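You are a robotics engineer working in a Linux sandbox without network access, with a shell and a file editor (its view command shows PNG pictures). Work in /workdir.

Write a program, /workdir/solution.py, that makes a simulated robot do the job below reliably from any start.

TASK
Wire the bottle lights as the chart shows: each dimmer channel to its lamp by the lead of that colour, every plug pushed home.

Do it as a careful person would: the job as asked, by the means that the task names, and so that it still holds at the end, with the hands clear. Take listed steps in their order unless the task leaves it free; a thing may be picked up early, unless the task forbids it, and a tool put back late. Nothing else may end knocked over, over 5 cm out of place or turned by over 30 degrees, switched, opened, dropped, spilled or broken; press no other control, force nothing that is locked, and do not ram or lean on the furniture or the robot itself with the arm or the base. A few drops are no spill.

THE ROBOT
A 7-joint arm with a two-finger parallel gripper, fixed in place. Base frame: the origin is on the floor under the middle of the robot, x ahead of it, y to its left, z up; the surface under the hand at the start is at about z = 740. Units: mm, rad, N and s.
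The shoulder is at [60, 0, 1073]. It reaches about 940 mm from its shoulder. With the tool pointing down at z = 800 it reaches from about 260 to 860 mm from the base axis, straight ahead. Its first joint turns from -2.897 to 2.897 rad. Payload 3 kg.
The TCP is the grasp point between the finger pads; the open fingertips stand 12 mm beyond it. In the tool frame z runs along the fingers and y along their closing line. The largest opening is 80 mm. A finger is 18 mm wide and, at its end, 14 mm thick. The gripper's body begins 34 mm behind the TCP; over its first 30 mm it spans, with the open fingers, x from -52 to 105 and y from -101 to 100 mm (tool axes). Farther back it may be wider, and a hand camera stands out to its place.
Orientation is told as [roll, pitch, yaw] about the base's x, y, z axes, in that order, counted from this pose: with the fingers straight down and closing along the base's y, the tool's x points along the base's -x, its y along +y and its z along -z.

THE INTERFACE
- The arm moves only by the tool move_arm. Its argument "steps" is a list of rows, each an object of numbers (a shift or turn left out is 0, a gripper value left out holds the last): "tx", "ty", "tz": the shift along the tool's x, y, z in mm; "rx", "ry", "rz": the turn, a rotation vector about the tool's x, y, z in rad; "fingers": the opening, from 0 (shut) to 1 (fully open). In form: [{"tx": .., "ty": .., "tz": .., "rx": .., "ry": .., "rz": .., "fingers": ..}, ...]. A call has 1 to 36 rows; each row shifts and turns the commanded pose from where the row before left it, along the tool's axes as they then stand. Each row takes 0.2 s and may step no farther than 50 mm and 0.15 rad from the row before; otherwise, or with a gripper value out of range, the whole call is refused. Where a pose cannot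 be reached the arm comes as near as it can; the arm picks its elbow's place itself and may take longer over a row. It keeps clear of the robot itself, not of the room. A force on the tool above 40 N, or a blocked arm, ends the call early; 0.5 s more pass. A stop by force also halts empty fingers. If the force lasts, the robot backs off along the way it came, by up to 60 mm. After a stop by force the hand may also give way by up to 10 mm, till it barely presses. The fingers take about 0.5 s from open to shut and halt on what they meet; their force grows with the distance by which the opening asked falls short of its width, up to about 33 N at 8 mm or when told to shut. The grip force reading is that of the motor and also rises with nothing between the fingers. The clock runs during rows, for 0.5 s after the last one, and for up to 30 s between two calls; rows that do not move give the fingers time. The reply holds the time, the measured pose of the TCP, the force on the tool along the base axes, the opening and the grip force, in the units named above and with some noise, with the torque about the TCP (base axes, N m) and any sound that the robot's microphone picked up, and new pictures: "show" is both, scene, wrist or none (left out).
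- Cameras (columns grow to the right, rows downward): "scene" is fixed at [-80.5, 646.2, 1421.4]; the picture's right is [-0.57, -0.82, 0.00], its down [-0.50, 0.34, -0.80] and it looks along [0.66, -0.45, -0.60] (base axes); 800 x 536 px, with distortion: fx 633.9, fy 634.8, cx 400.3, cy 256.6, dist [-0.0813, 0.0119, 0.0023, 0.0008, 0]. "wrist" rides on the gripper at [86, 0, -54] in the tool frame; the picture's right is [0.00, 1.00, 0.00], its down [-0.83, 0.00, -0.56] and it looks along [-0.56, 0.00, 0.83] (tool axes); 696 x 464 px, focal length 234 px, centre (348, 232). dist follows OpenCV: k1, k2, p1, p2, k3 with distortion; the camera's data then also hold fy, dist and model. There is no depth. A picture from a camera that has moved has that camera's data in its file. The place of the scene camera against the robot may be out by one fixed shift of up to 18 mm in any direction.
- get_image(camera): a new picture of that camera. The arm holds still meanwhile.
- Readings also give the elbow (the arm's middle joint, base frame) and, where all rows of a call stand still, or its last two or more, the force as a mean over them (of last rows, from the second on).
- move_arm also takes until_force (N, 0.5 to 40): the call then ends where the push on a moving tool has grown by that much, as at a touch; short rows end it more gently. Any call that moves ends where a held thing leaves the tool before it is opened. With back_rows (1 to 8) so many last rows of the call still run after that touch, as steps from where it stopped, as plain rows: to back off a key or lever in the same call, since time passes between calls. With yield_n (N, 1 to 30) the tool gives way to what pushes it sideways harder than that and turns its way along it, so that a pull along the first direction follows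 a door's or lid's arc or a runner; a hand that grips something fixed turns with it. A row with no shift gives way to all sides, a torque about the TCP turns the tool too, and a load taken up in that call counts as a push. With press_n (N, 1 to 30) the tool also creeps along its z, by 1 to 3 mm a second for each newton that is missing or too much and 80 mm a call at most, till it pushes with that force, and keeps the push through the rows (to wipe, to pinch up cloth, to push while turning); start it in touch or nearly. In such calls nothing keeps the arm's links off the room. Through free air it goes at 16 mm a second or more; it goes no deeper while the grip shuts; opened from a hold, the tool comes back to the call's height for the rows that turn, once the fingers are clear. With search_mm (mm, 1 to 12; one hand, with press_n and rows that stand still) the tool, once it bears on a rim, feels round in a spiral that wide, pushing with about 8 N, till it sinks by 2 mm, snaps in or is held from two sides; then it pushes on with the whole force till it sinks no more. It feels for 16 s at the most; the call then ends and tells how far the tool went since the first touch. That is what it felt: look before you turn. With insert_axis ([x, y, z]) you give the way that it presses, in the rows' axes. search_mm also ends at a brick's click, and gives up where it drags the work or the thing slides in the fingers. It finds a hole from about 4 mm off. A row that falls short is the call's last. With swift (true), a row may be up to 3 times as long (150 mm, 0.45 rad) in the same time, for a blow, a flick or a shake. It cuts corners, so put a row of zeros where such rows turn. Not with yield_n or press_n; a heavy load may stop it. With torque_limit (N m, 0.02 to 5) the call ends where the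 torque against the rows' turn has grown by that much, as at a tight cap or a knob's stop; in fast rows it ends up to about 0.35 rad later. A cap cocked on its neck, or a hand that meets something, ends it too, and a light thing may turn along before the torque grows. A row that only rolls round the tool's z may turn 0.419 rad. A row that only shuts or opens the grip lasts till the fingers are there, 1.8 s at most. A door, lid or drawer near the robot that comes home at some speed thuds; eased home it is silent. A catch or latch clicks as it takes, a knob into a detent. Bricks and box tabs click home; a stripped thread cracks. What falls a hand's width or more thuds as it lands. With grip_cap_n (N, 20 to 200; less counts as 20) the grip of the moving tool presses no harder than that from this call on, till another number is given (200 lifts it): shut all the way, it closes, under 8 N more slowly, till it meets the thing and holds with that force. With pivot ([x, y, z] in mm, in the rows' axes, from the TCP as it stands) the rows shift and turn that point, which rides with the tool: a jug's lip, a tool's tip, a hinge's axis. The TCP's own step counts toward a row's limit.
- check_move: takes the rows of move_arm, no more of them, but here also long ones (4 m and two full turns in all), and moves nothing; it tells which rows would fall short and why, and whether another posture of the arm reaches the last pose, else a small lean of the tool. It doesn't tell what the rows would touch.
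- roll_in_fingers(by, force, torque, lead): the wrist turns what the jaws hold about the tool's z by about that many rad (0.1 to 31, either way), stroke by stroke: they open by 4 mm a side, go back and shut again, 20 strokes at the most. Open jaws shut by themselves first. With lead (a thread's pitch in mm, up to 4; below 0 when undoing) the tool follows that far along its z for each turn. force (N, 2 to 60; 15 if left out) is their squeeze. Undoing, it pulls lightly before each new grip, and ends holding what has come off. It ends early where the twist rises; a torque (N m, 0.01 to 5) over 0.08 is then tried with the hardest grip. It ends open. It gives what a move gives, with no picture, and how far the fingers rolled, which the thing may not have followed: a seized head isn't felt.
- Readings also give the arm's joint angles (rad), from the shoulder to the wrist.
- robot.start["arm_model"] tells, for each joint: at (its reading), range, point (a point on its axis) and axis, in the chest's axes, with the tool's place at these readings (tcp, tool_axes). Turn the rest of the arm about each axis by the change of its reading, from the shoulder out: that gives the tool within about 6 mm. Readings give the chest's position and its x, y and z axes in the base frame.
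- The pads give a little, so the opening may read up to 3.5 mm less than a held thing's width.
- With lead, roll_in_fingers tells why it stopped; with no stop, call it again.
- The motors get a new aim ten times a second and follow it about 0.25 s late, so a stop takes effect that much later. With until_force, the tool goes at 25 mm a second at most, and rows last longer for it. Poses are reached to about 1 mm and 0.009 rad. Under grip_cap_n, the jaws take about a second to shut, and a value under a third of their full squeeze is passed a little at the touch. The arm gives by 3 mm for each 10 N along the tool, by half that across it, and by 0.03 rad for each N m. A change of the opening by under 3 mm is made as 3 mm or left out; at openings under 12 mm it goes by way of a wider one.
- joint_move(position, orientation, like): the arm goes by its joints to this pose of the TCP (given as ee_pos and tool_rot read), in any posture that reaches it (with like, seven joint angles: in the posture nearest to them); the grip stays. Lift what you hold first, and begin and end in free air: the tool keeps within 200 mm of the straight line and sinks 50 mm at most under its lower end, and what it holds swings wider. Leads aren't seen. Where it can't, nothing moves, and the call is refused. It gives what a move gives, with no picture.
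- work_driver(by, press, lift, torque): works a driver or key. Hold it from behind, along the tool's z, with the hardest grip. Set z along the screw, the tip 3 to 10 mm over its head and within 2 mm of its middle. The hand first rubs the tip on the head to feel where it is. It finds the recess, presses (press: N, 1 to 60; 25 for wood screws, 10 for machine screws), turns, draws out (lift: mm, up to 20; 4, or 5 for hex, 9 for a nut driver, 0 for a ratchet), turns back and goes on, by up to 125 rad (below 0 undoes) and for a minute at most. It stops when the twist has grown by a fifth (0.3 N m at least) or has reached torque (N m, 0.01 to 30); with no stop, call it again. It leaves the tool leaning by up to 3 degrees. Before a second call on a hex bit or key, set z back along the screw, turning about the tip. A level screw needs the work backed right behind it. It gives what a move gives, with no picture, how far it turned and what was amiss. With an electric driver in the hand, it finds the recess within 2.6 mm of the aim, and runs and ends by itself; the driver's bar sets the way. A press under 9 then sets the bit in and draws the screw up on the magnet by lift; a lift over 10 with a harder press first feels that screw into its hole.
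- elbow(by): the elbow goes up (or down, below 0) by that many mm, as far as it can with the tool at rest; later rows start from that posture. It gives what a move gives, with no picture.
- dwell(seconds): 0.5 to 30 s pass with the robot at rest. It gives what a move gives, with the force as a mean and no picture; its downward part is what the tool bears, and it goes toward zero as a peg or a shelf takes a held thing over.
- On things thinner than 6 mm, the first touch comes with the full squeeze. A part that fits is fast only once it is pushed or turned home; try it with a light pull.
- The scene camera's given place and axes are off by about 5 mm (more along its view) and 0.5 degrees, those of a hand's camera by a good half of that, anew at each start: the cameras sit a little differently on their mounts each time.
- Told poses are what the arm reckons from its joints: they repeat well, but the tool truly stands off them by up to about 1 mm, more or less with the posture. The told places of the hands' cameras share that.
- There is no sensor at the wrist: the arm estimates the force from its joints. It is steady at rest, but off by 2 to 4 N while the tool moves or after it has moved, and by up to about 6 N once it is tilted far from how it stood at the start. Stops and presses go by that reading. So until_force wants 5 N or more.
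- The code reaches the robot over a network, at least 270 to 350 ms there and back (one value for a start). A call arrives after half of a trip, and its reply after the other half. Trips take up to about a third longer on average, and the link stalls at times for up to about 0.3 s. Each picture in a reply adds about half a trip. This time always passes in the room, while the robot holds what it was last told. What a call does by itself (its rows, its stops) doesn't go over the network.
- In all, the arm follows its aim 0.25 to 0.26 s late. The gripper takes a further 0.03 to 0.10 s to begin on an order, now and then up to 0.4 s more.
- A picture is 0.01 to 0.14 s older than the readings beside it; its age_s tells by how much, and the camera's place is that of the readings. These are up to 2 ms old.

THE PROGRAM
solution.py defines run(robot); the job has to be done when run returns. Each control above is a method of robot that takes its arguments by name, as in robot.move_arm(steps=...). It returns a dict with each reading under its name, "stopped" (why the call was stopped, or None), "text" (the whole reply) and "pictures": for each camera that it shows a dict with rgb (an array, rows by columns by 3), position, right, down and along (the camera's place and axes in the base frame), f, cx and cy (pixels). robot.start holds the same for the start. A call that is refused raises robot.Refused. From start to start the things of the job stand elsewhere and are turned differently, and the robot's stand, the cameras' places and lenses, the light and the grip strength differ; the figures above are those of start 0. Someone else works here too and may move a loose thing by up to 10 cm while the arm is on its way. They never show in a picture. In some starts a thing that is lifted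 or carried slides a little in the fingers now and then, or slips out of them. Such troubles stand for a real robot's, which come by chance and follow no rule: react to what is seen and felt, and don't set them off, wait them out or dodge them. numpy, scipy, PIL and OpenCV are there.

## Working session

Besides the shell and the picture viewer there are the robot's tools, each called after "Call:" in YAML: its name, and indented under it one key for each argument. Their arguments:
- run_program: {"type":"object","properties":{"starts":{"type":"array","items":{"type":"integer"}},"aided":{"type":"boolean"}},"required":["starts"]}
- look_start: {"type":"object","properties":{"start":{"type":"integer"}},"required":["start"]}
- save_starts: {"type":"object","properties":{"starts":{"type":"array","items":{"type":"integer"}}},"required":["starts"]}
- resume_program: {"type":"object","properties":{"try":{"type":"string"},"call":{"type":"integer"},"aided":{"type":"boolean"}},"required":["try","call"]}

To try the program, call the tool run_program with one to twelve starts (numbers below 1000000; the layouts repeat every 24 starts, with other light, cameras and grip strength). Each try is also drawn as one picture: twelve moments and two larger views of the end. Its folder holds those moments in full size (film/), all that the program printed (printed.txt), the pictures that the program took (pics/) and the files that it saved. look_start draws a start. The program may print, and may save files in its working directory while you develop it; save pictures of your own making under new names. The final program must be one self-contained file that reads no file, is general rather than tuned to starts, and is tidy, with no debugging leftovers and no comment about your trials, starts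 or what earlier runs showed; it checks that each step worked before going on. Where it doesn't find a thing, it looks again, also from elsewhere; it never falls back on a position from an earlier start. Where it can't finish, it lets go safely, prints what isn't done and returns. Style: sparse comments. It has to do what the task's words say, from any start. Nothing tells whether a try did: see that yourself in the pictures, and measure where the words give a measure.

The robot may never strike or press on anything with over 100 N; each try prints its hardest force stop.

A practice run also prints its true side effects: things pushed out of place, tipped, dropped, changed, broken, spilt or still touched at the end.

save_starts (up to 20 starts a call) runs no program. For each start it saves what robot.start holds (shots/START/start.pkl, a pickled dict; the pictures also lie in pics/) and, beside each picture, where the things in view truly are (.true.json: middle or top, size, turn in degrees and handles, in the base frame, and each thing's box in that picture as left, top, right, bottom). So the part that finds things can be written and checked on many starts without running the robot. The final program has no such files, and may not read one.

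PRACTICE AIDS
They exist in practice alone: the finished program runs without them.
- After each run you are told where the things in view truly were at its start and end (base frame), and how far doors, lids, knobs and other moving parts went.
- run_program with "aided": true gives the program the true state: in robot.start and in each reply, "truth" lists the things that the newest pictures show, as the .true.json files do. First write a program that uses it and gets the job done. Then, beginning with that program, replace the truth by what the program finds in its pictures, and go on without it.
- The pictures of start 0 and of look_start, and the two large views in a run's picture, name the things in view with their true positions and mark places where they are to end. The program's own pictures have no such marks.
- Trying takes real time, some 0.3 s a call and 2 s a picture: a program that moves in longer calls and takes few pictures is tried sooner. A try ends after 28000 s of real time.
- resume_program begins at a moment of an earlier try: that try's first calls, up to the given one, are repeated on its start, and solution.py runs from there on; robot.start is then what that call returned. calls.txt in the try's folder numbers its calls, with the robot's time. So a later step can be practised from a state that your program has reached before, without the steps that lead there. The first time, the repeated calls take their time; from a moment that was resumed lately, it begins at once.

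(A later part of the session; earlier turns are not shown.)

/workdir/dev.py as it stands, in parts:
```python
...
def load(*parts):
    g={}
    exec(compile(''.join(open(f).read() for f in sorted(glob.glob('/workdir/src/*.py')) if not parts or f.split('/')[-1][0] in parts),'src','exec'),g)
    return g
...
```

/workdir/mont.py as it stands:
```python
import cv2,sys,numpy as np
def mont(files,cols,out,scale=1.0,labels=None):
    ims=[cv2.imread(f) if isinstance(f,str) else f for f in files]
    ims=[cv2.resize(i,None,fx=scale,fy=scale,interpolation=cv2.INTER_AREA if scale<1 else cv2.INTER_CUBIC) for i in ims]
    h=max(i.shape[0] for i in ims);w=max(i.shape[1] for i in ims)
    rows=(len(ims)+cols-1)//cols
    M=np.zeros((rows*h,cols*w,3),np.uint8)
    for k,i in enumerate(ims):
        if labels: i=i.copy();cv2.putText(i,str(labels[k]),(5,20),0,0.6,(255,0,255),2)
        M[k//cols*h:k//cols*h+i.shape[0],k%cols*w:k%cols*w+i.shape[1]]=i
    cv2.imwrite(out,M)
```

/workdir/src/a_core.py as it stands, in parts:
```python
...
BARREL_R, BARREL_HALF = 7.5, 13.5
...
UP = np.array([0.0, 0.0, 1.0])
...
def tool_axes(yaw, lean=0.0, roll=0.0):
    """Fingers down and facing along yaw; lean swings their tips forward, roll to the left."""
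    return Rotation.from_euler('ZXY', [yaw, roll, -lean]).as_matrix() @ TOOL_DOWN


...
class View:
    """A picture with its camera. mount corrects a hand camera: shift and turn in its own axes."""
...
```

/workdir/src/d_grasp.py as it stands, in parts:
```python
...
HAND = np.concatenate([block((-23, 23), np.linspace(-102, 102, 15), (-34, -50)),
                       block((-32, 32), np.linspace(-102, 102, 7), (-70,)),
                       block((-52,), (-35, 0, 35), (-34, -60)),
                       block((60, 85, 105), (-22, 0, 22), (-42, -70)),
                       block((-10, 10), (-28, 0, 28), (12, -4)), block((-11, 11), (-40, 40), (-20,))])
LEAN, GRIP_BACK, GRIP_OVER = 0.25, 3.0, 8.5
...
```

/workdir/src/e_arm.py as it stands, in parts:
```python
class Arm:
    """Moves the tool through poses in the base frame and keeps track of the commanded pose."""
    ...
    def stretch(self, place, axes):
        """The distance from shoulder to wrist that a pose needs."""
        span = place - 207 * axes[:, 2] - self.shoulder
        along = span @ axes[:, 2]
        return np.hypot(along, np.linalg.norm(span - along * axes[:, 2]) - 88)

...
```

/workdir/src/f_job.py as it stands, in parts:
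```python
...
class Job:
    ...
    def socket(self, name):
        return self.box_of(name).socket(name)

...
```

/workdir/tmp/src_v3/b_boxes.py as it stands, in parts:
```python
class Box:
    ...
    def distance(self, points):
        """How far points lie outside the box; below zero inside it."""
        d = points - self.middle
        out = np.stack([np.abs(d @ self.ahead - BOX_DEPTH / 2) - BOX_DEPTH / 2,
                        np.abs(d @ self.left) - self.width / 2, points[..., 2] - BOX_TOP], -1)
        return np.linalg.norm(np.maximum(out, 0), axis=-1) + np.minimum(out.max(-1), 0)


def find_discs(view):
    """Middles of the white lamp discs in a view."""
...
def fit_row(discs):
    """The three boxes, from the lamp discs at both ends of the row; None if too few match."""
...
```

```bash
cd /workdir && cp -r src tmp/src_v4 && cat src/b_boxes.py && cat src/c_leads.py
```

```text
class Box:
    """The dimmer or a lamp box. middle lies on its socket face, and ahead points into that face."""

    def __init__(self, index, middle, yaw):
        self.names, self.width = LABELS[index], BOX_WIDTHS[index]
        count = len(self.names)
        self.offsets = ((count - 1) / 2 - np.arange(count)) * BOX_PITCHES[index]
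        self.put(middle, yaw)

    def put(self, middle, yaw):
        self.middle, self.yaw = np.array([middle[0], middle[1], SOCKET_Z]), float(yaw)
        self.ahead, self.left = heading(yaw), heading(yaw + np.pi / 2)

    def sockets(self):
        return self.middle + self.offsets[:, None] * self.left

    def socket(self, name):
        return self.sockets()[self.names.index(name)]

    def distance(self, points):
        """How far points lie outside the box; below zero inside it."""
        d = points - self.middle
        out = np.stack([np.abs(d @ self.ahead - BOX_DEPTH / 2) - BOX_DEPTH / 2,
                        np.abs(d @ self.left) - self.width / 2, points[..., 2] - BOX_TOP], -1)
        return np.linalg.norm(np.maximum(out, 0), axis=-1) + np.minimum(out.max(-1), 0)


def find_discs(view):
    """Middles of the white lamp discs in a view."""
    step = 2.5
    points = grid(np.array([200.0, 0.0, BOX_TOP + 1]), np.eye(3)[0], np.eye(3)[1], 950, 1100, step)
    top = view.sample(view.rgb.min(2).astype(np.float32), points)
    top[view.depth(points) < 50] = 0
    v, u = np.mgrid[-18:19, -18:19] * step
    r = np.hypot(u, v)
    template = np.clip((DISC_R + 1 - r) / step + 0.5, 0, 1).astype(np.float32)
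    inside = (r < DISC_R + 8).astype(np.float32)
    template = (template - (template * inside).sum() / inside.sum()) * inside
    mean = cv2.filter2D(top, -1, inside / inside.sum())
    spread = np.sqrt(np.maximum(cv2.filter2D(top * top, -1, inside / inside.sum()) - mean ** 2, 400))
    score = cv2.filter2D(top, -1, template) / (spread * np.linalg.norm(template) * np.sqrt(inside.sum()))
    return list(points[(score > 0.6) & (score == ndimage.maximum_filter(score, 15))][:, :2])


def fit_row(discs):
    """The three boxes, from the lamp discs at both ends of the row; None if too few match."""
    discs = np.array(discs).reshape(-1, 2)
    along = np.array([side * BOX_SPACING + k * BOX_PITCHES[0] for side in (-1, 1) for k in (-1, 0, 1)])
    best, best_score = None, 3.3
    for a, b in itertools.combinations(discs, 2):
        for i, j in itertools.product(range(3), range(3, 6)):
            if abs(np.linalg.norm(b - a) - along[j] + along[i]) > 25:
                continue
            way = unit(b - a)
            middle = (a + b - (along[i] + along[j]) * way) / 2
            miss = np.linalg.norm(middle + along[:, None, None] * way - discs, axis=2).min(1)
            fit = np.maximum(1 - (miss / 25) ** 2, 0)
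            if fit.sum() > best_score and (fit[[0, 3]].max() > 0.5 and fit[[2, 5]].max() > 0.5):
                best, best_score = (middle, way), fit.sum()
    if best is None:
        return None
    middle, way = best
    ahead = np.array([way[1], -way[0]])
    ahead *= np.sign(ahead @ middle)
    face, left = middle - ahead * BOX_DEPTH / 2, np.array([-ahead[1], ahead[0]])
    return [Box(i, face + (1 - i) * BOX_SPACING * left, yaw_of(ahead)) for i in range(3)]


def ring_template(step, scale=1.0):
    count = int(round(11.5 * scale / step))
    r = np.hypot(*np.mgrid[-count:count + 1, -count:count + 1]) * step / scale
    ring = np.clip((9.15 - r) / 1.2 + 0.5, 0, 1) - 0.75 * np.clip((5.4 - r) / 1.2 + 0.5, 0, 1)
    return (ring - 0.25 * np.clip((3.0 - r) / 1.2 + 0.5, 0, 1)).astype(np.float32)


def find_ring(view, box, socket, reach):
    """The pixel of an empty socket's ring within reach (mm) of where it is expected, or None."""
    step = 0.4
    sight = socket - view.place
    if not 40 < np.linalg.norm(sight) < 400 or unit(sight) @ box.ahead < 0.35 or view.depth(socket) < 30:
        return None
    points = grid(socket, -box.left, -UP, 11.5 + reach, 11.5 + reach, step)
    patch = view.sample(view.gray, points, how=cv2.INTER_CUBIC)
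    score = cv2.matchTemplate(patch, ring_template(step), cv2.TM_CCOEFF_NORMED)
    v, u = np.unravel_index(score.argmax(), score.shape)
    if score[v, u] < 0.78 or not (0 < v < len(score) - 1 and 0 < u < len(score) - 1):
        return None
    offset = np.array([u, v]) - (len(score) - 1) / 2
    for k, (a, b, c) in enumerate((score[v, u - 1:u + 2], score[v - 1:v + 2, u])):
        offset[k] += (a - c) / (2 * (a - 2 * b + c))
    return view.project(socket - step * (offset[0] * box.left + offset[1] * UP))


def find_rings(views, box, reach):
    """(view, socket number, pixel) for each ring of a box that the views show."""
    found = [(view, k, find_ring(view, box, socket, reach))
             for view in views for k, socket in enumerate(box.sockets())]
    return [ring for ring in found if ring[2] is not None]


def calibrate(views, boxes):
    """Fits the hand camera's mount and the boxes' places to the socket rings. Returns the mount."""
    mount = np.zeros(6)
    for reach in (14.0, 5.0, 3.0):
        rings = [find_rings(views, box, reach) for box in boxes]
        if sum(map(len, rings)) < 20:
            return None
        first = np.concatenate([[*box.middle[:2], box.yaw] for box in boxes])

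        def misses(x):
            for view in views:
                view.set_mount(x[:6])
            for box, (bx, by, yaw) in zip(boxes, x[6:].reshape(3, 3)):
                box.put((bx, by), yaw)
            seen = [view.project(box.sockets()[k]) - pixel
                    for box, found in zip(boxes, rings) for view, k, pixel in found]
            return np.concatenate(seen + [x[:3] / 8, x[3:6] / 0.015, (x[6:] - first) / np.tile([50, 50, 0.2], 3)])

        fit = least_squares(misses, np.concatenate([mount, first]), loss='soft_l1', f_scale=0.5, x_scale='jac')
        mount, miss = fit.x[:6], np.median(np.abs(misses(fit.x)))
    return mount if miss < 1 and min(map(len, rings)) >= 3 else None


def refit_box(views, box, name):
    """Corrects a box's place from its rings; False unless the named socket's ring is among them."""
    for reach in (14.0, 3.0):
        rings = find_rings(views, box, reach)
        if not any(box.names[k] == name for _, k, _ in rings):
            return False
        first = np.array([*box.middle[:2], box.yaw])

        def misses(x):
            box.put(x[:2], x[2])
            return np.concatenate([view.project(box.sockets()[k]) - pixel for view, k, pixel in rings]
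                                  + [(x - first) / [50, 50, 0.1]])

        miss = np.abs(misses(least_squares(misses, first, loss='soft_l1', f_scale=0.5, x_scale='jac').x))
    log('rings', len(rings), miss.max())  # dbg
    return np.median(miss[:-3]) < 1


def looks_empty(views, box, name):
    return any(find_ring(view, box, box.socket(name), 8.0) is not None for view in views)


def seek_box(views, box, empty, boxes):
    """Follows a box that was moved: finds the place nearby where the rings of its empty sockets show best."""
    template, offsets = ring_template(1.0), box.offsets[np.isin(box.names, empty)]
    shifts = np.arange(-110, 111, 2.0)
    ahead, left, twist = (a.reshape(-1, 1) for a in np.meshgrid(shifts, shifts, np.arange(-3, 4) * 0.025))
    at = [(ahead - offsets * np.sin(twist) + 130) / 2, left + offsets * np.cos(twist) + 210]
    found = [(0.1 * len(empty), box.middle, box.yaw)]
    for yaw in box.yaw + np.arange(-3, 4) * 0.15:
        forward, sideways = heading(yaw), heading(yaw + np.pi / 2)
        plan = grid(box.middle, sideways, forward, 210, 130, 1.0)[::2]
        rings = np.zeros(plan.shape[:2])
        for view, (k, line) in itertools.product(views, enumerate(plan)):
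            patch = view.sample(view.gray, grid(line[210], sideways, -UP, 222, 13, 1.0))
            rings[k] += np.maximum(cv2.matchTemplate(patch, template, cv2.TM_CCOEFF_NORMED).max(0) - 0.65, 0)
        rings[np.any([other.distance(plan) < 12 for other in boxes if other is not box], axis=0)] = 0
        score = np.minimum(ndimage.map_coordinates(rings, at, order=1), 0.4).sum(1, keepdims=True)
        score -= 0.0005 * np.hypot(ahead, left) + 0.15 * np.abs(yaw + twist - box.yaw)
        k = score.argmax()
        found.append((score[k, 0], box.middle + ahead[k] * forward + left[k] * sideways, yaw + twist[k, 0]))
    box.put(*max(found, key=lambda option: option[0])[1:])


def white_balance(view, box):
    """Gains that give the wood in front of the box its usual hue."""
    wood = view.sample(view.rgb, grid(box.middle - 150 * box.ahead - 36 * UP, box.left, box.ahead, 400, 110, 4))
    wood = np.median(wood[wood.any(-1)], axis=0)
    return (np.array([1.25, 1.0, 0.75]) * wood[1] / wood).astype(np.float32)


def label_colours(rgb, gains, floor):
    """For each pixel, the number of the lead colour that it shows, or -1. White is brighter than floor."""
    r, g, b = cv2.split(cv2.GaussianBlur(rgb.astype(np.float32), (0, 0), 0.6) * gains)
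    total = r + g + b + 1
    warm, yellow = (r - g) / total, (r + g - 2 * b) / total / np.sqrt(3)
    reddish = (warm > np.interp(r, (195, 225), (0.2, 0.135))) & (r > 75)
    rules = {'red': reddish & (yellow < 0.9 * warm),
             'orange': reddish & (yellow < 0.15 + warm),
             'yellow': (yellow - 0.9 * warm > 0.19) & (warm > -0.05) & (g > 60),
             'green': (warm < -0.09) & (yellow > 0.04) & (g > 35),
             'blue': (yellow < -0.11) & (b > 55),
             'white': ndimage.binary_opening((np.abs(yellow - 0.015) < 0.065) & (np.abs(warm) < 0.048) & (g > floor),
                                             np.ones((2, 2)))}
    return np.select(list(rules.values()), [COLOURS.index(name) for name in rules], -1).astype(np.int8)


class HandView(View):
    """A hand camera picture sorted into lead colours: of the table, or else of the plug that is held."""

    def __init__(self, reply, mount, gains, row, held=None):
        super().__init__(reply['pictures']['wrist'], mount)
        if held:
            self.last_row = len(self.rgb)
            self.labels = np.where(self.held_area(held, gains), COLOURS.index(held.colour), -1)
        else:
            place, axes = pose_of(reply)
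            self.last_row = int(self.project(place + axes @ [9, 0, 12])[1]) - 6
            table = self.at_height(np.moveaxis(np.indices(self.gray.shape)[::-1], 0, -1), TABLE)
            on_wood = np.abs((table - row.middle) @ row.ahead + STRIP_DEPTH / 2 + 4) < STRIP_DEPTH / 2 - 4
            self.labels = label_colours(self.rgb, gains, np.where(on_wood, 72, 112))
            self.labels[self.last_row:] = -1
        self.edges = {}

    def held_area(self, held, gains):
        """The held plug's pixels. Its barrel is convex, which makes up for the shade of the fingers."""
        u, v = np.rint(self.project(held.middle - 8 * held.axis)).astype(int)
        middle, white = np.s_[v - 10:v + 11, u - 10:u + 11], held.colour == 'white'
        rgb = self.rgb * gains * np.float32(150 / max(np.percentile(self.rgb.max(2)[middle], 25), 40))
        strength = cv2.GaussianBlur(rgb.max(2) if white else np.ptp(rgb, axis=2), (0, 0), 0.6)
        area = label_colours(rgb, 1, 105) == COLOURS.index(held.colour)
        area &= strength > 0.6 * ndimage.maximum_filter(strength * area, 5)
        rows, columns = np.indices(area.shape)
        parts = ndimage.label(area & (np.abs(columns - u) < 25) & (rows > v - 4))[0]
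        area = area.astype(np.uint8)
        if parts[middle].any():
            barrel = parts == np.bincount(parts[middle].ravel())[1:].argmax() + 1
            cv2.fillConvexPoly(area, cv2.convexHull(cv2.findNonZero(barrel.astype(np.uint8))), 1)
        return area

    def label_at(self, points):
        """The colour number in front of each point: -1 for none and -2 where it is out of view."""
        u, v = np.moveaxis(np.rint(self.project(points)).astype(int), -1, 0)
        seen = (u > 1) & (u < self.rgb.shape[1] - 2) & (v > 1) & (v < self.last_row - 2) & (self.depth(points) > 20)
        return np.where(seen, self.labels[v * seen, u * seen], -2)

    def edge(self, colour):
        """The distance in pixels to the edge of a colour's area, below zero inside it."""
        if colour not in self.edges:
            mask = (self.labels == COLOURS.index(colour)).astype(np.uint8)
            outside, inside = (cv2.distanceTransform(m, cv2.DIST_L2, 5) for m in (1 - mask, mask))
            self.edges[colour] = cv2.GaussianBlur(np.where(mask, 0.5 - inside, np.minimum(outside, 99) - 0.5),
                                                  (0, 0), 0.7)
        return self.edges[colour]

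    def off_edge(self, colour, points):
        """The same in mm, at points in the room."""
        pixels = np.moveaxis(self.project(points)[..., ::-1], -1, 0)
        off = ndimage.map_coordinates(self.edge(colour), pixels, order=1, mode='nearest')
        return off * np.linalg.norm(points - self.place, axis=-1) / self.focal[0]


def lead_at(views, points):
    """The colour number that all views agree on at each point: -1 for none, -2 where no view shows it."""
    labels = np.array([view.label_at(points) for view in views])
    highest = labels.max(0)
    return np.where(((labels == highest) | (labels == -2)).all(0), highest, -1)


class Plug:
    """The middle of a barrel, the way its pin points and how much of its outline was seen (0 to 1)."""

    def __init__(self, colour, middle, axis, match=0.0):
        self.colour, self.middle, self.axis, self.match = colour, middle, axis, match
        self.yaw = yaw_of(axis)


def pierces(eye, points, middles, axes, low, high, radius):
    """Whether the lines from eye through points pass through a length of the plugs' own axes."""
    start, way = eye - middles, points - eye
    start_along, way_along = ((v * axes).sum(-1, keepdims=True) for v in (start, way))
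    start, way = start - start_along * axes, way - way_along * axes
    limits = [(end - start_along) / np.where(way_along, way_along, 1e-6) for end in (low, high)]
    nearest = -(start * way).sum(-1, keepdims=True) / ((way * way).sum(-1, keepdims=True) + 1e-9)
    return np.linalg.norm(start + np.clip(nearest, np.minimum(*limits), np.maximum(*limits)) * way, axis=-1) < radius


def outline(eye, middles, axes):
    """Points on the edges of plugs, and which of them lie on the outline as seen from eye."""
    middles, axes = middles[:, None], axes[:, None]
    side = unit(np.cross(axes, middles - eye))
    far = np.cross(side, axes)
    distance = np.maximum(((middles - eye) * far).sum(-1, keepdims=True), 9)
    along = np.array([-30, -23, -18, -10, -5, 0, 5, 10] * 2)[:, None]
    radius = np.outer([1, -1], [CORD_R, 3.3, 4.0] + [BARREL_R] * 5).reshape(-1, 1)
    angles = (np.arange(20)[:, None] + 0.5) * np.pi / 10
    rim = (BARREL_R - 0.2) * (np.cos(angles) * side + np.sin(angles) * far)
    points = middles + np.concatenate([along * axes + radius * unit(side - radius / distance * far),
                                       rim + BARREL_HALF * axes, rim - BARREL_HALF * axes], 1)
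    hidden = pierces(eye, points, middles, axes, 0.05 - BARREL_HALF, BARREL_HALF - 0.05, BARREL_R - 0.5)
    hidden[:, 16:] |= pierces(eye, points[:, 16:], middles, axes, -BARREL_HALF - SLEEVE, 0, 4.3)
    return points, ~hidden


def outline_misses(views, colour, middles, axes):
    """How far the outlines lie off the colour's edge, and which points are neither covered nor out of view."""
    misses, clear = [], []
    for view in views:
        points, free = outline(view.place, middles, axes)
        inner = points + 2 * unit(middles[:, None] - points)
        misses.append(view.off_edge(colour, points))
        clear.append(free & np.isin(view.label_at(inner), (-1, COLOURS.index(colour))))
    return np.concatenate(misses, 1), np.concatenate(clear, 1)


def fit_plug(views, guess, slack, starts=((0, 0, 0, 0, 0),)):
    """Fits a plug's outline. slack and starts: mm along, to the left and up, then yaw and pitch from the guess."""
    left = unit(np.cross(UP, guess.axis))
    frame, slack = np.array([guess.axis, left, np.cross(guess.axis, left)]), np.array(slack, float)
    steps = np.array([0.3, 0.3, 0.3, 0.02, 0.02])

    def poses(x):
        way = np.stack([np.cos(x[:, 3]) * np.cos(x[:, 4]), np.sin(x[:, 3]) * np.cos(x[:, 4]), np.sin(x[:, 4])], 1)
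        return guess.middle + x[:, :3] @ frame, way @ frame

    starts = np.array(starts, float)
    misses, clear = outline_misses(views, guess.colour, *poses(starts))
    best = Plug(guess.colour, guess.middle, guess.axis)
    for x in starts[np.argsort((np.minimum(np.abs(misses), 4) * clear).sum(1) / (clear.sum(1) + 1))[:3]]:
        for scale in np.geomspace(3, 0.7, 12):
            misses, clear = outline_misses(views, guess.colour, *poses(x + np.vstack([np.zeros(5), np.diag(steps)])))
            slopes = (misses[1:] - misses[0]) / steps[:, None]
            weights = clear[0] / (1 + (misses[0] / scale) ** 2)
            x = x - np.linalg.solve((slopes * weights) @ slopes.T + np.diag(slack ** -2 + 0.02 * steps ** -2),
                                    slopes @ (weights * misses[0]) + x / slack ** 2)
        match = (np.exp(-(misses[0] / 1.7) ** 2) * clear[0]).sum() / max(clear[0].sum(), 22)
        if match > best.match:
            best = Plug(guess.colour, *(value[0] for value in poses(x[None])), match)
    return best


def find_plugs(views, colour, boxes, least_match=0.6):
    """The plugs of a colour that lie on the table, best match first."""
    spots = []
    for view in views:
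        edge = view.edge(colour)
        v, u = np.nonzero((edge < -2) & (edge == ndimage.minimum_filter(edge, 9)))
        points = view.at_height(np.stack([u, v], -1), TABLE + BARREL_R)
        radii = -edge[v, u] * view.depth(points) / view.focal[0]
        spots += [(abs(radius - BARREL_R), point) for radius, point in zip(radii, points)
                  if 4.5 < radius < 14 and in_front(boxes, point)]
    starts = [(a * np.cos(yaw), a * np.sin(yaw), 0, yaw, 0) for a in (-6, 0, 6) for yaw in np.arange(-12, 12) * 0.262]
    plugs, tried = [], []
    for _, point in sorted(spots, key=lambda spot: spot[0]):
        if len(tried) < 12 and all(np.linalg.norm(point - other) > 12 for other in tried):
            tried.append(point)
            plug = fit_plug(views, Plug(colour, point, heading(0)), (30, 30, 2, 30, 0.15), starts)
            plugs += [plug] * bool(plug.match > least_match)
    plugs.sort(key=lambda plug: -plug.match)
    return [plug for k, plug in enumerate(plugs)
            if all(np.linalg.norm(plug.middle - other.middle) > 13 for other in plugs[:k])][:2]


def in_front(boxes, point):
    """Whether a point lies on the robot's side of the boxes, where the leads can be."""
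    for box in boxes:
        offset = point - box.middle
        if abs(offset @ box.left) < box.width / 2 + 25 and offset @ box.ahead > -5:
            return False
    offset = point - boxes[1].middle
    return abs(offset @ boxes[1].left) < STRIP_HALF and -STRIP_DEPTH < offset @ boxes[1].ahead < 120


def trace_cord(views, plug):
    """Points at steps of 4 mm along the cord behind a plug, as far as it can be followed."""
    step, rear = 1.5, plug.middle - (BARREL_HALF + SLEEVE) * plug.axis
    points = grid(np.array([*rear[:2], TABLE]), heading(0), heading(np.pi / 2), 330, 330, step)
    cord = np.any([lead_at(views, points + z * UP) == COLOURS.index(plug.colour) for z in (2.5, 6, 10, 15)], axis=0)
    cord = cv2.GaussianBlur(cord.astype(np.float32), (0, 0), 1.2)
    bends, reach = np.linspace(-0.6, 0.6, 13)[:, None], np.arange(1, 6) * 3.5
    trace, yaw, blind = [np.array([*rear[:2], TABLE + CORD_R])], plug.yaw + np.pi, 0
    while len(trace) < CORD_LENGTH / 4 and blind < 12:
        ways = yaw + bends * (0.7 + reach / 25)
        u, v = (trace[-1][:2] - points[0, 0, :2])[:, None, None] + reach * [np.cos(ways), np.sin(ways)]
        support = ndimage.map_coordinates(cord, [v / step, u / step], order=1)
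        best = (support.mean(1) - 0.25 * np.abs(bends[:, 0])).argmax()
        yaw += 0.8 * bends[best, 0]
        trace.append(trace[-1] + 4 * heading(yaw))
        blind = 0 if support[best, 0] > 0.15 else blind + 1
    return np.array(trace[:len(trace) - blind])


def raised(views, colour, points):
    """Which of the points that seem to be in a lead do so without that lead lying on the table behind them."""
    unexplained = np.zeros(len(points), bool)
    for view in views:
        rays = points - view.place
        below = view.place + rays * (TABLE + np.arange(2.5, 11, 2.5)[:, None, None] - view.place[2]) / rays[:, 2:]
        labels = np.array([other.label_at(below) for other in views])
        agree = np.array([other.off_edge(colour, below) < 0.8 for other in views]) & (labels != -2)
        lying = (agree | (labels != -1)).all(0) & (agree.sum(0) >= np.minimum((labels != -2).sum(0), 2))
        unexplained |= ~lying.any(0) & (view.label_at(points) != -2)
    return unexplained


def free_room(views, colour, row):
    """A function that tells how far points on the table are from the leads of other colours."""
    step = 2.5
    points = grid(row.middle - STRIP_DEPTH / 2 * row.ahead, row.left, row.ahead, STRIP_HALF, STRIP_DEPTH / 2, step)
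    labels = np.array([lead_at(views, points + (TABLE + z - SOCKET_Z) * UP) for z in (2.5, 7, 12, 18, 25, 33)])
    room = step * ndimage.distance_transform_edt(((labels < 0) | (labels == COLOURS.index(colour))).all(0))
    return lambda at: ndimage.map_coordinates(room, [(at - points[0, 0]) @ way / step for way in (row.ahead, row.left)],
                                              order=1)
```

```bash
cd /workdir && cat brief.sh; W=200 ./brief.sh 015 66 0 2000 | tail -60
```

```text
#!/bin/sh
# brief.sh RUN START [from [to]]
awk -v a=${3:-0} -v b=${4:-99999} '$1>=a && $1<=b' runs/$1_start$2/log.txt | grep -v -E ' (rings|aim|pull|gripped|lay) ' | grep -v -E ' arm .*(\[\]|heard: snap\])$' | sed -E 's/ snap ([A-Z0-9]+) .* (\S+ end \S+).*/ snap \1 \2/; s/; the commanded.*//; s/ hold (\w+ \S+) \[[^]]*\]/ hold \1/' | cut -c1-${W:-200}
955 #122 box GIN [1.26 -0.92] 0.00
959 #123 hold green 0.98 shift [0.28 0.12 0.16] pitch 6.95 7.22 gap 13.30
976 #123 nosnap GIN -0.8:-0 0.1:-1 2.1:-0 2.5:2 3.4:4 3.6:9 3.8:13 6.3:11 6.4:13 8.1:14 8.9:15 10.9:14 12.2:12
978 #123 wedge? 1.40
991 #125 box GIN [8.50 -3.13] 0.14
995 #126 hold green 0.98 shift [0.18 -0.11 0.02] pitch 9.32 7.86 gap 13.30
1009 #126 nosnap GIN -1.4:2 0.3:1 0.7:5 0.9:7 2.8:6 4.2:9 4.7:10 5.0:13 7.3:10 8.9:10 9.8:11
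1011 #126 wedge? 4.17
1024 #128 box GIN [6.31 -2.23] 0.24
1028 #129 hold green 0.99 shift [0.26 0.35 0.24] pitch 11.11 12.25 gap 13.30
1046 #129 nosnap GIN -2.1:-1 -0.3:-1 0.6:-0 1.4:1 2.6:1 2.6:6 2.7:9 3.9:11 5.8:11 7.0:9 8.1:11 10.3:11 11.0:11 12.5:10
1048 #129 wedge? 1.59
1062 #131 box GIN [8.52 -1.08] 0.37
1062 #131 SETBACK green the plug sits too crooked in the fingers to reach its socket
1084 #131 unwind [0.14 0.58 0.48 1.74 -0.13 0.70 -0.69] [0.59 0.53 -0.02 1.73 0.27 0.72 -0.94] [-0.76 -0.01 0.90] 1.90
1095 #136 survey green:[[-188 -138 748 44 0.86] [-171 -312 750 -1 0.81]] 5
1095 #136 move green GIN 0.00 False
1105 #139 grasp green [-170.74 -311.82] 749.62 pitch -13.38 match 0.96 0.98 cost 0.00 gap 28 [0.00 0.09 0.00]
1116 #139 SETBACK green the plug sits too crooked in the fingers to reach its socket
1140 #143 survey green:[[-189 -138 748 41 0.88] [-169 -315 750 -4 0.85]] 4
1140 #143 move green GIN 0.00 False
1149 #146 grasp green [-168.23 -314.47] 749.30 pitch -13.11 match 0.97 0.98 cost 0.00 gap 28 [0.00 0.10 0.00]
1159 #146 SETBACK green the plug sits too crooked in the fingers to reach its socket
1187 #151 survey green:[[-189 -140 748 38 0.84] [-188 -302 751 -1 0.83]] 5
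1187 #151 move green GIN 0.00 False
1196 #154 grasp green [-187.90 -301.53] 749.54 pitch -12.32 match 0.97 0.98 cost 0.00 gap 28 [-0.00 0.11 0.00]
1207 #154 SETBACK green the plug sits too crooked in the fingers to reach its socket
1231 #158 survey green:[[-190 -139 748 33 0.89] [-178 -264 751 2 0.85]] 4
1231 #158 move green 5 0.00 False
1239 #161 grasp green [-189.73 -138.29] 747.85 pitch -0.89 match 0.97 0.98 cost 0.00 gap 28 [-0.00 0.23 0.00]
1261 #163 box 5 [-0.20 -0.17] -0.10
1264 #164 hold green 0.99 shift [-0.30 -1.30 -0.13] pitch 1.02 0.08 gap 13.30
1278 #164 snap 5 8.0:5 end 8.7:8
1294 #168 survey green:[[-158 -255 749 -73 0.90]] 4
1294 #168 move green GIN 0.00 False
1304 #171 grasp green [-158.44 -255.12] 748.76 pitch -7.43 match 0.96 0.99 cost 0.00 gap 28 [0.00 0.20 0.00]
1314 #171 SETBACK green the plug sits too crooked in the fingers to reach its socket
1345 #176 survey green:[[-185 -145 749 -53 0.85]] 5
1345 #176 move green GIN 0.00 False
1353 #179 grasp green [-184.82 -144.76] 748.99 pitch -7.68 match 0.97 0.98 cost 0.00 gap 28 [-0.00 0.20 0.00]
1363 #179 SETBACK green the plug sits too crooked in the fingers to reach its socket
1384 #179 unwind [0.31 0.16 0.60 2.37 0.02 0.41 -0.43] [1.42 0.15 -0.48 2.36 0.37 0.44 -0.68] [-0.07 -0.89 -0.30] 2.70
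1393 #183 survey green:[[-183 -88 749 -61 0.88]] 4
1393 #183 move green GIN 0.00 False
1401 #186 grasp green [-183.88 -88.15] 748.83 pitch -6.64 match 0.98 0.99 cost 0.00 gap 28 [0.00 0.21 0.00]
1411 #186 arm [424.20 433.73 816.33] [423.90 433.30 795.00] [0.50 -0.60 -1.00] 13.90 [stopped in row 2: the force on the tool changed by as much as was asked
1412 #186 held back [2.30 3.40 -4.80] 13.90
1415 #186 SETBACK green the lead is caught
1426 #186 unwind [1.82 0.30 -0.92 2.27 0.21 0.52 0.52] [0.45 0.20 0.44 2.26 -0.40 0.55 0.95] [0.00 0.90 0.40] 3.30
1440 #191 elbow [0.95 0.56 0.80 1.83 -0.38 1.08 0.60] [1.28 0.44 0.41 1.85 -0.14 1.03 0.45] [-0.58 0.59 -1.10]
1440 #191 survey green:[[-185 -87 749 -61 0.84]] 5
1440 #191 move green GIN 40.00 False
1448 #194 grasp green [-185.43 -87.68] 749.10 pitch -6.95 match 0.97 0.99 cost 40.00 gap 28 [0.00 0.21 0.00]
1458 #194 SETBACK green the plug sits too crooked in the fingers to reach its socket
1477 #194 unwind [0.31 0.16 0.60 2.37 0.01 0.41 -0.41] [1.39 0.15 -0.45 2.35 0.34 0.45 -0.65] [-0.17 -0.59 0.50] 2.70
1487 #198 survey green:[[-185 -90 749 -61 0.90]] 4
1487 #198 move green GIN 40.00 False
1495 #201 grasp green [-185.59 -90.17] 748.89 pitch -6.45 match 0.97 0.98 cost 40.00 gap 28 [0.00 0.22 0.00]
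1506 #201 SETBACK green the plug sits too crooked in the fingers to reach its socket
1535 #206 survey green:[[-184 -81 749 -58 0.80]] 5
```

```bash
cd /workdir && ls; ls shots | tr '\n' ' '; ls shots/18 shots/18/pics; python - <<'E'
import json
d=json.load(open('shots/18/pics/000_scene.true.json'))
print(json.dumps(d)[:1500])
E
```

```text
arm0.py
brief.sh
build.sh
col1.py
dev.py
ev.py
ex1.py
ex2.py
ex3.py
ex4.py
land.py
lib0.py
meas.py
mont.py
pics
runs
shots
show.py
snaps.py
solution.py
src
start0
t1.py
t10.py
t11.py
t12.py
t13.py
t14.py
t15.py
t16.py
t17.py
t18.py
t19.py
t2.py
t20.py
t21.py
t22.py
t23.py
t24.py
t25.py
t26.py
t27.py
t28.py
t29.py
t3.py
t30.py
t31.py
t32.py
t33.py
t34.py
t35.py
t36.py
t37.py
t4.py
t5.py
t6.py
t7.py
t8.py
t9.py
tmp
0 1 10 1000 11 12 123456 13 14 15 16 17 18 19 2 20 21 22 23 24 25 26 27 271828 3 31415 4 48 49 5 500001 6 64000 7 7777 8 9 999999 shots/18:
pics
start.pkl

shots/18/pics:
000_scene.json
000_scene.png
000_scene.true.json
000_wrist.json
000_wrist.png
000_wrist.true.json
{"time_s": 0.0, "things": [{"name": "red lead", "centre": [475.0, 341.0, 743.0], "corners": [[431.0, 288.0, 741.0], [475.0, 272.0, 738.0], [535.0, 413.0, 747.0], [477.0, 427.0, 748.0]], "top_z": 748.0, "box": [269, 344, 386, 393]}, {"name": "red plug", "centre": [485.0, 446.0, 748.0], "size": [15.0, 15.0, 48.0], "yaw": -24.0, "tilt": 89, "foot_top_z": [739.0, 757.0], "box": [375, 339, 407, 350]}, {"name": "red plug", "centre": [544.0, 433.0, 747.0], "size": [15.0, 15.0, 48.0], "yaw": -23.0, "tilt": 90, "foot_top_z": [740.0, 755.0], "box": [386, 367, 420, 380]}, {"name": "yellow lead", "centre": [201.0, 473.0, 744.0], "corners": [[194.0, 406.0, 742.0], [236.0, 418.0, 742.0], [210.0, 559.0, 747.0], [150.0, 551.0, 747.0]], "top_z": 747.0, "box": [291, 220, 371, 266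]}, {"name": "yellow plug", "centre": [144.0, 572.0, 747.0], "size": [15.0, 15.0, 48.0], "yaw": 15.0, "tilt": 90, "foot_top_z": [740.0, 755.0], "box": [352, 211, 371, 222]}, {"name": "yellow plug", "centre": [205.0, 580.0, 747.0], "size": [15.0, 15.0, 48.0], "yaw": 13.0, "tilt": 90, "foot_top_z": [739.0, 756.0], "box": [370, 224, 390, 236]}, {"name": "blue lead", "centre": [279.0, 493.0, 745.0], "corners": [[239.0, 441.0, 746.0], [284.0, 427.0, 750.0], [335.0, 566.0, 747.0], [273.0, 582.0, 747.0]], "top_z": 750.0, "box": [315, 246, 407, 279]}, {"name": "blue plug", "centre": [279.0, 603.0, 747.0], "size": [15.0, 15.0, 48.0], "yaw": -17.0, "tilt": 90, "foot_top_z": [739.0, 756.0], "box": [398, 241, 423, 250]}, {"name": 
```

```bash
cd /workdir && cat dev.py | head -40; python - <<'E'
import json
d=json.load(open('shots/18/pics/000_scene.true.json'))
for t in d['things']:
    if 'lead' not in t['name'] and 'plug' not in t['name']: print(json.dumps(t)[:300])
E
```

```text
import glob,json,pickle
def load(*parts):
    g={}
    exec(compile(''.join(open(f).read() for f in sorted(glob.glob('/workdir/src/*.py')) if not parts or f.split('/')[-1][0] in parts),'src','exec'),g)
    return g
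def loadpic(f):
    import cv2
    d=json.load(open(f.replace('.png','.json')))
    d['rgb']=cv2.imread(f)[...,::-1].copy();return d
```

```bash
cd /workdir && cat > t38.py <<'E'
import pickle, numpy as np, types
from dev import load
g=load('a','b','c','d','e'); g['log']=lambda *a:None
globals().update(g)
for s in range(24):
    st=pickle.load(open(f'shots/{s}/start.pkl','rb'))
    arm=Arm(types.SimpleNamespace(start=st))
    discs=[d for p in st['pictures'].values() for d in find_discs(View(p))]
    boxes=fit_row(discs)
    if not boxes: print(s,'none'); continue
    out=[]
    for name,box in (('VODKA',boxes[0]),('GIN',boxes[2]),('RUM',boxes[2])):
        place=box.socket(name)-(16.5-3)*box.ahead+GRIP_OVER*UP
        r=[]
        for R in (702,713):
            for rollmax in (0,0.2,0.28):
                ok=[l for l in np.arange(-0.3,0.7,0.01) if min(arm.stretch(place,tool_axes(box.yaw,l,ro)) for ro in (-rollmax,0,rollmax))<R]
                r.append(ok[0] if ok else 9)
        out.append(name+' '+' '.join('%5.2f'%x for x in r))
    print(s,' | '.join(out))
E
python t38.py
```

```text
0 VODKA -0.30 -0.30 -0.30 -0.30 -0.30 -0.30 | GIN -0.03 -0.15 -0.18 -0.10 -0.21 -0.24 | RUM -0.23 -0.30 -0.30 -0.29 -0.30 -0.30
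1 VODKA  0.02 -0.05 -0.07 -0.04 -0.10 -0.12 | GIN  0.41  0.29  0.25  0.32  0.21  0.17 | RUM  0.16  0.08  0.05  0.09  0.01 -0.02
2 VODKA -0.21 -0.26 -0.28 -0.26 -0.30 -0.30 | GIN  0.25  0.13  0.09  0.17  0.05  0.01 | RUM  0.02 -0.07 -0.10 -0.05 -0.13 -0.16
3 VODKA -0.08 -0.14 -0.15 -0.14 -0.19 -0.21 | GIN  0.43  0.30  0.26  0.34  0.21  0.17 | RUM  0.16  0.06  0.03  0.09  0.00 -0.03
4 VODKA -0.30 -0.30 -0.30 -0.30 -0.30 -0.30 | GIN -0.30 -0.30 -0.30 -0.30 -0.30 -0.30 | RUM -0.30 -0.30 -0.30 -0.30 -0.30 -0.30
5 VODKA -0.03 -0.12 -0.15 -0.09 -0.18 -0.21 | GIN -0.10 -0.18 -0.20 -0.16 -0.23 -0.26 | RUM -0.23 -0.29 -0.30 -0.29 -0.30 -0.30
6 VODKA -0.11 -0.19 -0.22 -0.17 -0.25 -0.28 | GIN -0.11 -0.19 -0.22 -0.17 -0.25 -0.27 | RUM -0.25 -0.30 -0.30 -0.30 -0.30 -0.30
7 VODKA -0.14 -0.19 -0.21 -0.19 -0.24 -0.26 | GIN  0.41  0.27  0.23  0.31  0.19  0.14 | RUM  0.13  0.04  0.00  0.06 -0.03 -0.06
8 VODKA -0.17 -0.24 -0.26 -0.22 -0.29 -0.30 | GIN -0.04 -0.13 -0.16 -0.10 -0.19 -0.22 | RUM -0.20 -0.26 -0.29 -0.25 -0.30 -0.30
9 VODKA -0.30 -0.30 -0.30 -0.30 -0.30 -0.30 | GIN -0.05 -0.17 -0.21 -0.11 -0.23 -0.27 | RUM -0.27 -0.30 -0.30 -0.30 -0.30 -0.30
10 VODKA -0.30 -0.30 -0.30 -0.30 -0.30 -0.30 | GIN -0.30 -0.30 -0.30 -0.30 -0.30 -0.30 | RUM -0.30 -0.30 -0.30 -0.30 -0.30 -0.30
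11 VODKA -0.30 -0.30 -0.30 -0.30 -0.30 -0.30 | GIN -0.09 -0.19 -0.22 -0.15 -0.25 -0.28 | RUM -0.26 -0.30 -0.30 -0.30 -0.30 -0.30
12 VODKA -0.18 -0.24 -0.25 -0.24 -0.29 -0.30 | GIN  0.27  0.15  0.11  0.19  0.07  0.03 | RUM  0.03 -0.06 -0.09 -0.03 -0.12 -0.15
13 VODKA -0.30 -0.30 -0.30 -0.30 -0.30 -0.30 | GIN -0.07 -0.18 -0.22 -0.13 -0.24 -0.28 | RUM -0.26 -0.30 -0.30 -0.30 -0.30 -0.30
14 VODKA -0.30 -0.30 -0.30 -0.30 -0.30 -0.30 | GIN -0.07 -0.20 -0.24 -0.14 -0.26 -0.30 | RUM -0.29 -0.30 -0.30 -0.30 -0.30 -0.30
15 VODKA -0.30 -0.30 -0.30 -0.30 -0.30 -0.30 | GIN  0.59  0.39  0.32  0.46  0.28  0.22 | RUM  0.17  0.04 -0.01  0.09 -0.03 -0.07
16 VODKA -0.04 -0.11 -0.13 -0.10 -0.17 -0.19 | GIN  0.22  0.11  0.08  0.14  0.04  0.01 | RUM  0.02 -0.06 -0.09 -0.04 -0.12 -0.14
17 VODKA -0.30 -0.30 -0.30 -0.30 -0.30 -0.30 | GIN  0.05 -0.08 -0.13 -0.02 -0.15 -0.19 | RUM -0.19 -0.29 -0.30 -0.25 -0.30 -0.30
18 VODKA -0.30 -0.30 -0.30 -0.30 -0.30 -0.30 | GIN  0.40  0.25  0.19  0.31  0.16  0.10 | RUM  0.09 -0.03 -0.07  0.02 -0.09 -0.13
19 VODKA -0.30 -0.30 -0.30 -0.30 -0.30 -0.30 | GIN  0.14 -0.02 -0.07  0.06 -0.09 -0.14 | RUM -0.14 -0.26 -0.30 -0.20 -0.30 -0.30
20 VODKA -0.30 -0.30 -0.30 -0.30 -0.30 -0.30 | GIN  0.00 -0.12 -0.17 -0.06 -0.19 -0.23 | RUM -0.22 -0.30 -0.30 -0.28 -0.30 -0.30
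21 VODKA -0.30 -0.30 -0.30 -0.30 -0.30 -0.30 | GIN  0.04 -0.09 -0.13 -0.03 -0.15 -0.19 | RUM -0.19 -0.28 -0.30 -0.24 -0.30 -0.30
22 VODKA -0.30 -0.30 -0.30 -0.30 -0.30 -0.30 | GIN -0.09 -0.19 -0.22 -0.15 -0.25 -0.28 | RUM -0.26 -0.30 -0.30 -0.30 -0.30 -0.30
23 VODKA -0.15 -0.23 -0.26 -0.21 -0.28 -0.30 | GIN -0.08 -0.16 -0.19 -0.14 -0.22 -0.25 | RUM -0.23 -0.29 -0.30 -0.28 -0.30 -0.30
```

```bash
cd /workdir && cat > t38.py <<'E'
import pickle, numpy as np, types
from dev import load
g=load('a','b','c','d','e'); g['log']=lambda *a:None
globals().update(g)
BODY=HAND[HAND[:,2]<-30]
def room(place,axes,box,name):
    pts=place+BODY@axes.T
    r=box.distance(pts).min()
    r2=99
    for n in box.names:
        if n!=name:
            spine=box.socket(n)-np.array([8,20,32,44])[:,None]*box.ahead
            r2=min(r2,np.linalg.norm(pts[:,None]-spine,axis=-1).min()-BARREL_R)
    return r,r2
for s in (1,2,3,7,12,15,16,18,19,4):
    st=pickle.load(open(f'shots/{s}/start.pkl','rb'))
    arm=Arm(types.SimpleNamespace(start=st))
    discs=[d for p in st['pictures'].values() for d in find_discs(View(p))]
    boxes=fit_row(discs)
    out=[]
    name,box='GIN',boxes[2]
    for R in (702,713,717):
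      for back in (3,7):
        place=box.socket(name)-(13.5+back-3)*box.ahead+GRIP_OVER*UP
        ok=[(l,ro) for l in np.arange(0,0.7,0.01) for ro in sorted(np.arange(-14,15)*0.02,key=abs) if arm.stretch(place,tool_axes(box.yaw,l,ro))<R and min(room(place,tool_axes(box.yaw,l,ro),box,name))>3]
        out.append('%d/%d: %.2f %.2f'%(R,back,*(ok[0] if ok else (9,9))))
    print(s,' | '.join(out))
E
python t38.py; grep -h ' aim GIN' runs/01[25]_start*/log.txt | sort -k8 -n | awk '{print $5,$6,$7,$8,$9,$10,$11}' | tail -22
```

```text
1 702/3: 0.34 -0.12 | 702/7: 0.24 -0.26 | 713/3: 0.27 -0.08 | 713/7: 0.24 -0.10 | 717/3: 0.25 -0.06 | 717/7: 0.22 -0.08
2 702/3: 0.21 -0.06 | 702/7: 0.19 -0.06 | 713/3: 0.13 -0.06 | 713/7: 0.12 -0.04 | 717/3: 0.12 -0.04 | 717/7: 0.10 -0.04
3 702/3: 0.34 -0.14 | 702/7: 0.24 -0.26 | 713/3: 0.28 -0.08 | 713/7: 0.24 -0.10 | 717/3: 0.26 -0.06 | 717/7: 0.23 -0.08
7 702/3: 0.34 -0.10 | 702/7: 0.24 -0.22 | 713/3: 0.27 -0.06 | 713/7: 0.23 -0.08 | 717/3: 0.24 -0.06 | 717/7: 0.21 -0.08
12 702/3: 0.23 -0.06 | 702/7: 0.21 -0.06 | 713/3: 0.15 -0.06 | 713/7: 0.13 -0.06 | 717/3: 0.13 -0.06 | 717/7: 0.12 -0.04
15 702/3: 0.34 -0.26 | 702/7: 0.29 -0.28 | 713/3: 0.34 -0.12 | 713/7: 0.24 -0.22 | 717/3: 0.33 -0.10 | 717/7: 0.24 -0.16
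16 702/3: 0.18 -0.06 | 702/7: 0.16 -0.06 | 713/3: 0.12 -0.04 | 713/7: 0.10 -0.04 | 717/3: 0.10 -0.04 | 717/7: 0.07 -0.04
18 702/3: 0.33 -0.10 | 702/7: 0.24 -0.18 | 713/3: 0.26 -0.06 | 713/7: 0.22 -0.08 | 717/3: 0.23 -0.06 | 717/7: 0.20 -0.06
19 702/3: 0.11 -0.04 | 702/7: 0.09 -0.04 | 713/3: 0.03 -0.04 | 713/7: 0.03 -0.02 | 717/3: 0.02 -0.02 | 717/7: 0.00 -0.02
4 702/3: 0.00 0.00 | 702/7: 0.00 0.00 | 713/3: 0.00 0.00 | 713/7: 0.00 0.00 | 717/3: 0.00 0.00 | 717/7: 0.00 0.00
[0.00 0.20 0.00] 646.88 [-0.47 0.40 0.17]
[-0.00 0.23 0.00] 663.30 [0.08 -0.49 0.19]
[0.00 0.21 0.00] 665.59 [0.41 0.21 -0.17]
[-0.00 0.24 0.00] 670.54 [-0.45 -0.26 0.39]
[-0.00 0.15 -0.00] 674.22 [0.13 0.67 -0.55]
[0.00 0.19 0.00] 676.94 [0.45 0.18 -0.15]
[-0.00 0.18 0.00] 678.02 [-0.37 0.05 0.73]
[0.00 0.14 0.00] 679.46 [0.48 0.00 -0.40]
[0.00 0.20 -0.06] 685.35 [0.09 -0.13 -0.25]
[-0.00 0.22 -0.06] 685.53 [-0.09 0.21 0.09]
[0.00 0.44 -0.18] 686.16 [1.14 0.18 0.96]
[-0.00 0.21 -0.04] 686.18 [0.18 -0.86 0.53]
[-0.00 0.50 -0.20] 686.39 [-0.01 -0.36 0.42]
[0.00 0.40 -0.06] 686.47 [0.75 -0.51 0.52]
[-0.00 0.23 -0.04] 686.77 [-0.31 -0.23 -0.37]
[0.00 0.43 -0.06] 686.78 [0.63 0.47 0.58]
[0.00 0.43 -0.08] 686.79 [1.16 0.45 0.05]
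[-0.00 0.39 -0.14] 687.32 [-0.36 -0.03 0.14]
[-0.00 0.42 -0.12] 687.33 [0.13 -0.03 -0.24]
[0.00 0.43 -0.18] 688.14 [0.97 0.09 0.49]
[-0.00 0.43 -0.10] 688.30 [0.81 0.43 -0.49]
[0.00 0.45 -0.16] 688.31 [0.08 0.17 0.20]
```

```bash
cd /workdir && W=190 ./brief.sh 015 69 | grep -n -m1 SETBACK; W=190 ./brief.sh 015 69 | awk '/SETBACK/{f=1} {a[NR]=$0} f&&!s{s=NR} END{for(i=s-8;i<s+14;i++)print a[i]}'
```

```text
82:901 #127 SETBACK red the plug has turned in the fingers
835 #116 box 1 [0.08 -0.05] -0.01
839 #117 hold red 0.95 shift [-0.41 -0.84 0.42] pitch 0.36 0.27 gap 13.60
851 #117 snap 1 8.5:10 end 9.3:10
866 #121 survey red:[[-205 303 748 97 0.90]] 4
866 #121 move red SCHNAPPS 0.40 False
876 #124 grasp red [-204.27 303.58] 748.40 pitch -2.46 match 0.93 0.97 cost 0.00 gap 28 [0.00 0.21 0.00]
897 #126 box SCHNAPPS [-0.18 0.05] 0.17
901 #127 hold red 0.89 shift [-0.96 -0.67 0.01] pitch -2.81 0.41 gap 13.80
901 #127 SETBACK red the plug has turned in the fingers
935 #132 survey red:[[-148 157 751 95 0.67]] 5
935 #132 tug red 1.50 [-180.90 96.32] -70.87 to [-248.52 78.24] [-0.00 0.05 0.00]
945 #133 arm [213.28 450.71 752.43] [213.60 451.80 755.00] [0.60 -0.60 3.70] 17.90 [stopped in row 4: the force on the tool changed by as much as was asked
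971 #137 survey red:[[-158 124 751 79 0.71]] 4
971 #137 move red SCHNAPPS 27.40 False
980 #140 SETBACK red no room for the hand
987 #140 unwind [0.81 0.06 0.42 2.40 0.37 0.69 -1.76] [1.01 0.06 0.22 2.40 0.39 0.70 -1.78] [0.20 -0.32 -1.20] 1.40
1000 #145 survey red:[[-158 124 751 80 0.72]] 5
1000 #145 tug red 1.50 [-217.40 94.14] -88.31 to [-149.78 112.23] [-0.00 0.05 0.00]
1037 #150 survey red:[[-139 160 750 120 0.78]] 4
1037 #150 unplug red
1051 #150 arm [256.41 586.55 783.30] [257.00 586.60 783.20] [-1.80 0.50 0.10] 13.80 [heard: pop]
1093 #152 box 1 [-0.17 0.24] -0.00
```

```bash
cd /workdir && W=210 ./brief.sh 015 69 1037 1500 | head -50
```

```text
1037 #150 survey red:[[-139 160 750 120 0.78]] 4
1037 #150 unplug red
1051 #150 arm [256.41 586.55 783.30] [257.00 586.60 783.20] [-1.80 0.50 0.10] 13.80 [heard: pop]
1093 #152 box 1 [-0.17 0.24] -0.00
1096 #153 hold red 0.99 shift [-0.16 -0.79 -0.14] pitch -0.90 -0.00 gap 13.80
1110 #153 snap 1 9.4:10 end 9.6:12
1119 #153 unwind [0.66 0.41 0.59 2.05 -0.41 0.51 0.21] [1.63 0.37 -0.39 2.06 0.30 0.50 -0.27] [0.10 -0.20 0.10] 2.60
1129 #157 elbow [1.14 0.62 -0.56 1.62 0.25 1.11 -0.79] [1.03 0.59 -0.42 1.63 0.16 1.10 -0.73] [-0.01 0.12 -0.30]
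1129 #157 survey red:[[-214 259 754 60 0.93]] 4
1129 #157 move red SCHNAPPS 1.00 False
1137 #160 grasp red [-213.36 258.40] 753.71 pitch -28.90 match 0.98 0.99 cost 0.00 gap 28 [0.00 -0.28 0.00]
1159 #162 box SCHNAPPS [-0.08 0.05] 0.17
1163 #163 hold red 0.79 shift [-1.10 -0.82 -1.79] pitch -10.24 -0.27 gap 13.60
1163 #163 SETBACK red the plug has turned in the fingers
1197 #168 arm [677.52 379.44 935.00] [673.00 380.80 930.60] [-9.20 2.60 -6.10] 28.10 [heard: pop, pop]
1197 #168 survey red:[] 5
1197 #168 unplug red
1209 #168 SETBACK red the fingers did not close on the plug alone
1226 #172 elbow [1.14 0.62 -0.56 1.63 0.26 1.10 -0.79] [1.02 0.59 -0.41 1.63 0.15 1.09 -0.73] [0.39 -0.68 -2.80]
1226 #172 SEEK [VODKA SCHNAPPS BELLINI] [0.00 0.00 0.00]
1226 #172 survey red:[[-147 -361 754 106 0.79]] 4
1226 #172 move red SCHNAPPS 9.20 False
1237 #175 grasp red [-146.18 -361.52] 753.64 pitch -28.67 match 0.95 0.98 cost 0.00 gap 28 [6.28 -0.27 0.00]
1274 #175 arm [107.34 591.24 839.90] [125.70 584.30 839.70] [4.00 -2.50 -0.20] 13.60 [stopped in row 20: the force on the tool changed by as much as was asked
1275 #175 held back [2.20 -0.50 0.60] 13.60
1277 #175 arm [107.34 591.24 839.90] [113.30 588.60 839.60] [4.50 -4.00 0.50] 13.60 [stopped in row 1: the force on the tool changed by as much as was asked
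1278 #175 held back [3.90 -3.40 2.00] 13.60
1278 #175 SETBACK red the lead is caught or has slipped out
1300 #175 unwind [1.70 -0.12 -0.41 2.69 -0.13 0.32 0.09] [1.30 -0.12 0.01 2.69 0.02 0.32 -0.02] [-0.48 -0.37 1.30] 2.00
1311 #180 SEEK [VODKA SCHNAPPS BELLINI] [82.43 -57.36 0.00]
1311 #180 survey red:[[-188 127 748 -33 0.73]] 5
```

```bash
cd /workdir && cat t34.py; cat show.py; ls runs/015_start69 | head; python t34.py 015:69:127 015:69:163
```

```text
from t26 import *
ims=[];labs=[]
for a in sys.argv[1:]:
    r,s,ks=a.split(':')
    for k,rep,m,gains,boxes,g,l in holds(int(r),int(s)):
        if str(k) not in ks.split(','): continue
        v=HandView(rep,m,gains,boxes[1],g)
        p=fit_plug([v], g, (1.5, 0.7, 3, 0.03, 0.3),[(along, 0, up, 0, pitch) for along in (0, -5, 5) for up in (-4, 0, 4) for pitch in (-0.3, 0, 0.3)])
        ims.append(draw(v,[g,p]));labs.append('%s:%d'%(s,k));print(l[:130].strip())
mont(ims,4,'tmp/m.png',1,labs)
import sys,glob,cv2
from mont import mont
# usage: show.py cols scale x0,y0,x1,y1 run:start:k ...   (k = wrist picture index; sK = K-th scene picture)
cols,scale=int(sys.argv[1]),float(sys.argv[2]);c=[int(x) for x in sys.argv[3].split(',')]
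ims=[];labs=[]
for a in sys.argv[4:]:
    r,s,ks=a.split(':')
    for k in ks.split(','):
        if k[0]=='s': f=sorted(glob.glob('runs/%03d_start%s/pics/*scene.png'%(int(r),s)))[int(k[1:])]
        else: f=sorted(glob.glob('runs/%03d_start%s/pics/*wrist.png'%(int(r),s)))[int(k)]
        ims.append(cv2.imread(f)[c[1]:c[3],c[0]:c[2]]);labs.append(s+':'+k)
mont(ims,cols,'tmp/m.png',scale,labs)
cal.pkl
calls.txt
film
film.png
joints.txt
log.txt
pics
printed.txt
solution.py
901 #127 hold red 0.89 [-2.39 -0.67 7.59] shift [-0.96 -0.67 0.01] pitch -2.81 0.41 gap 13.80
1163 #163 hold red 0.79 [-6.80 -0.82 3.43] shift [-1.10 -0.82 -1.79] pitch -10.24 -0.27 gap 13.60
```

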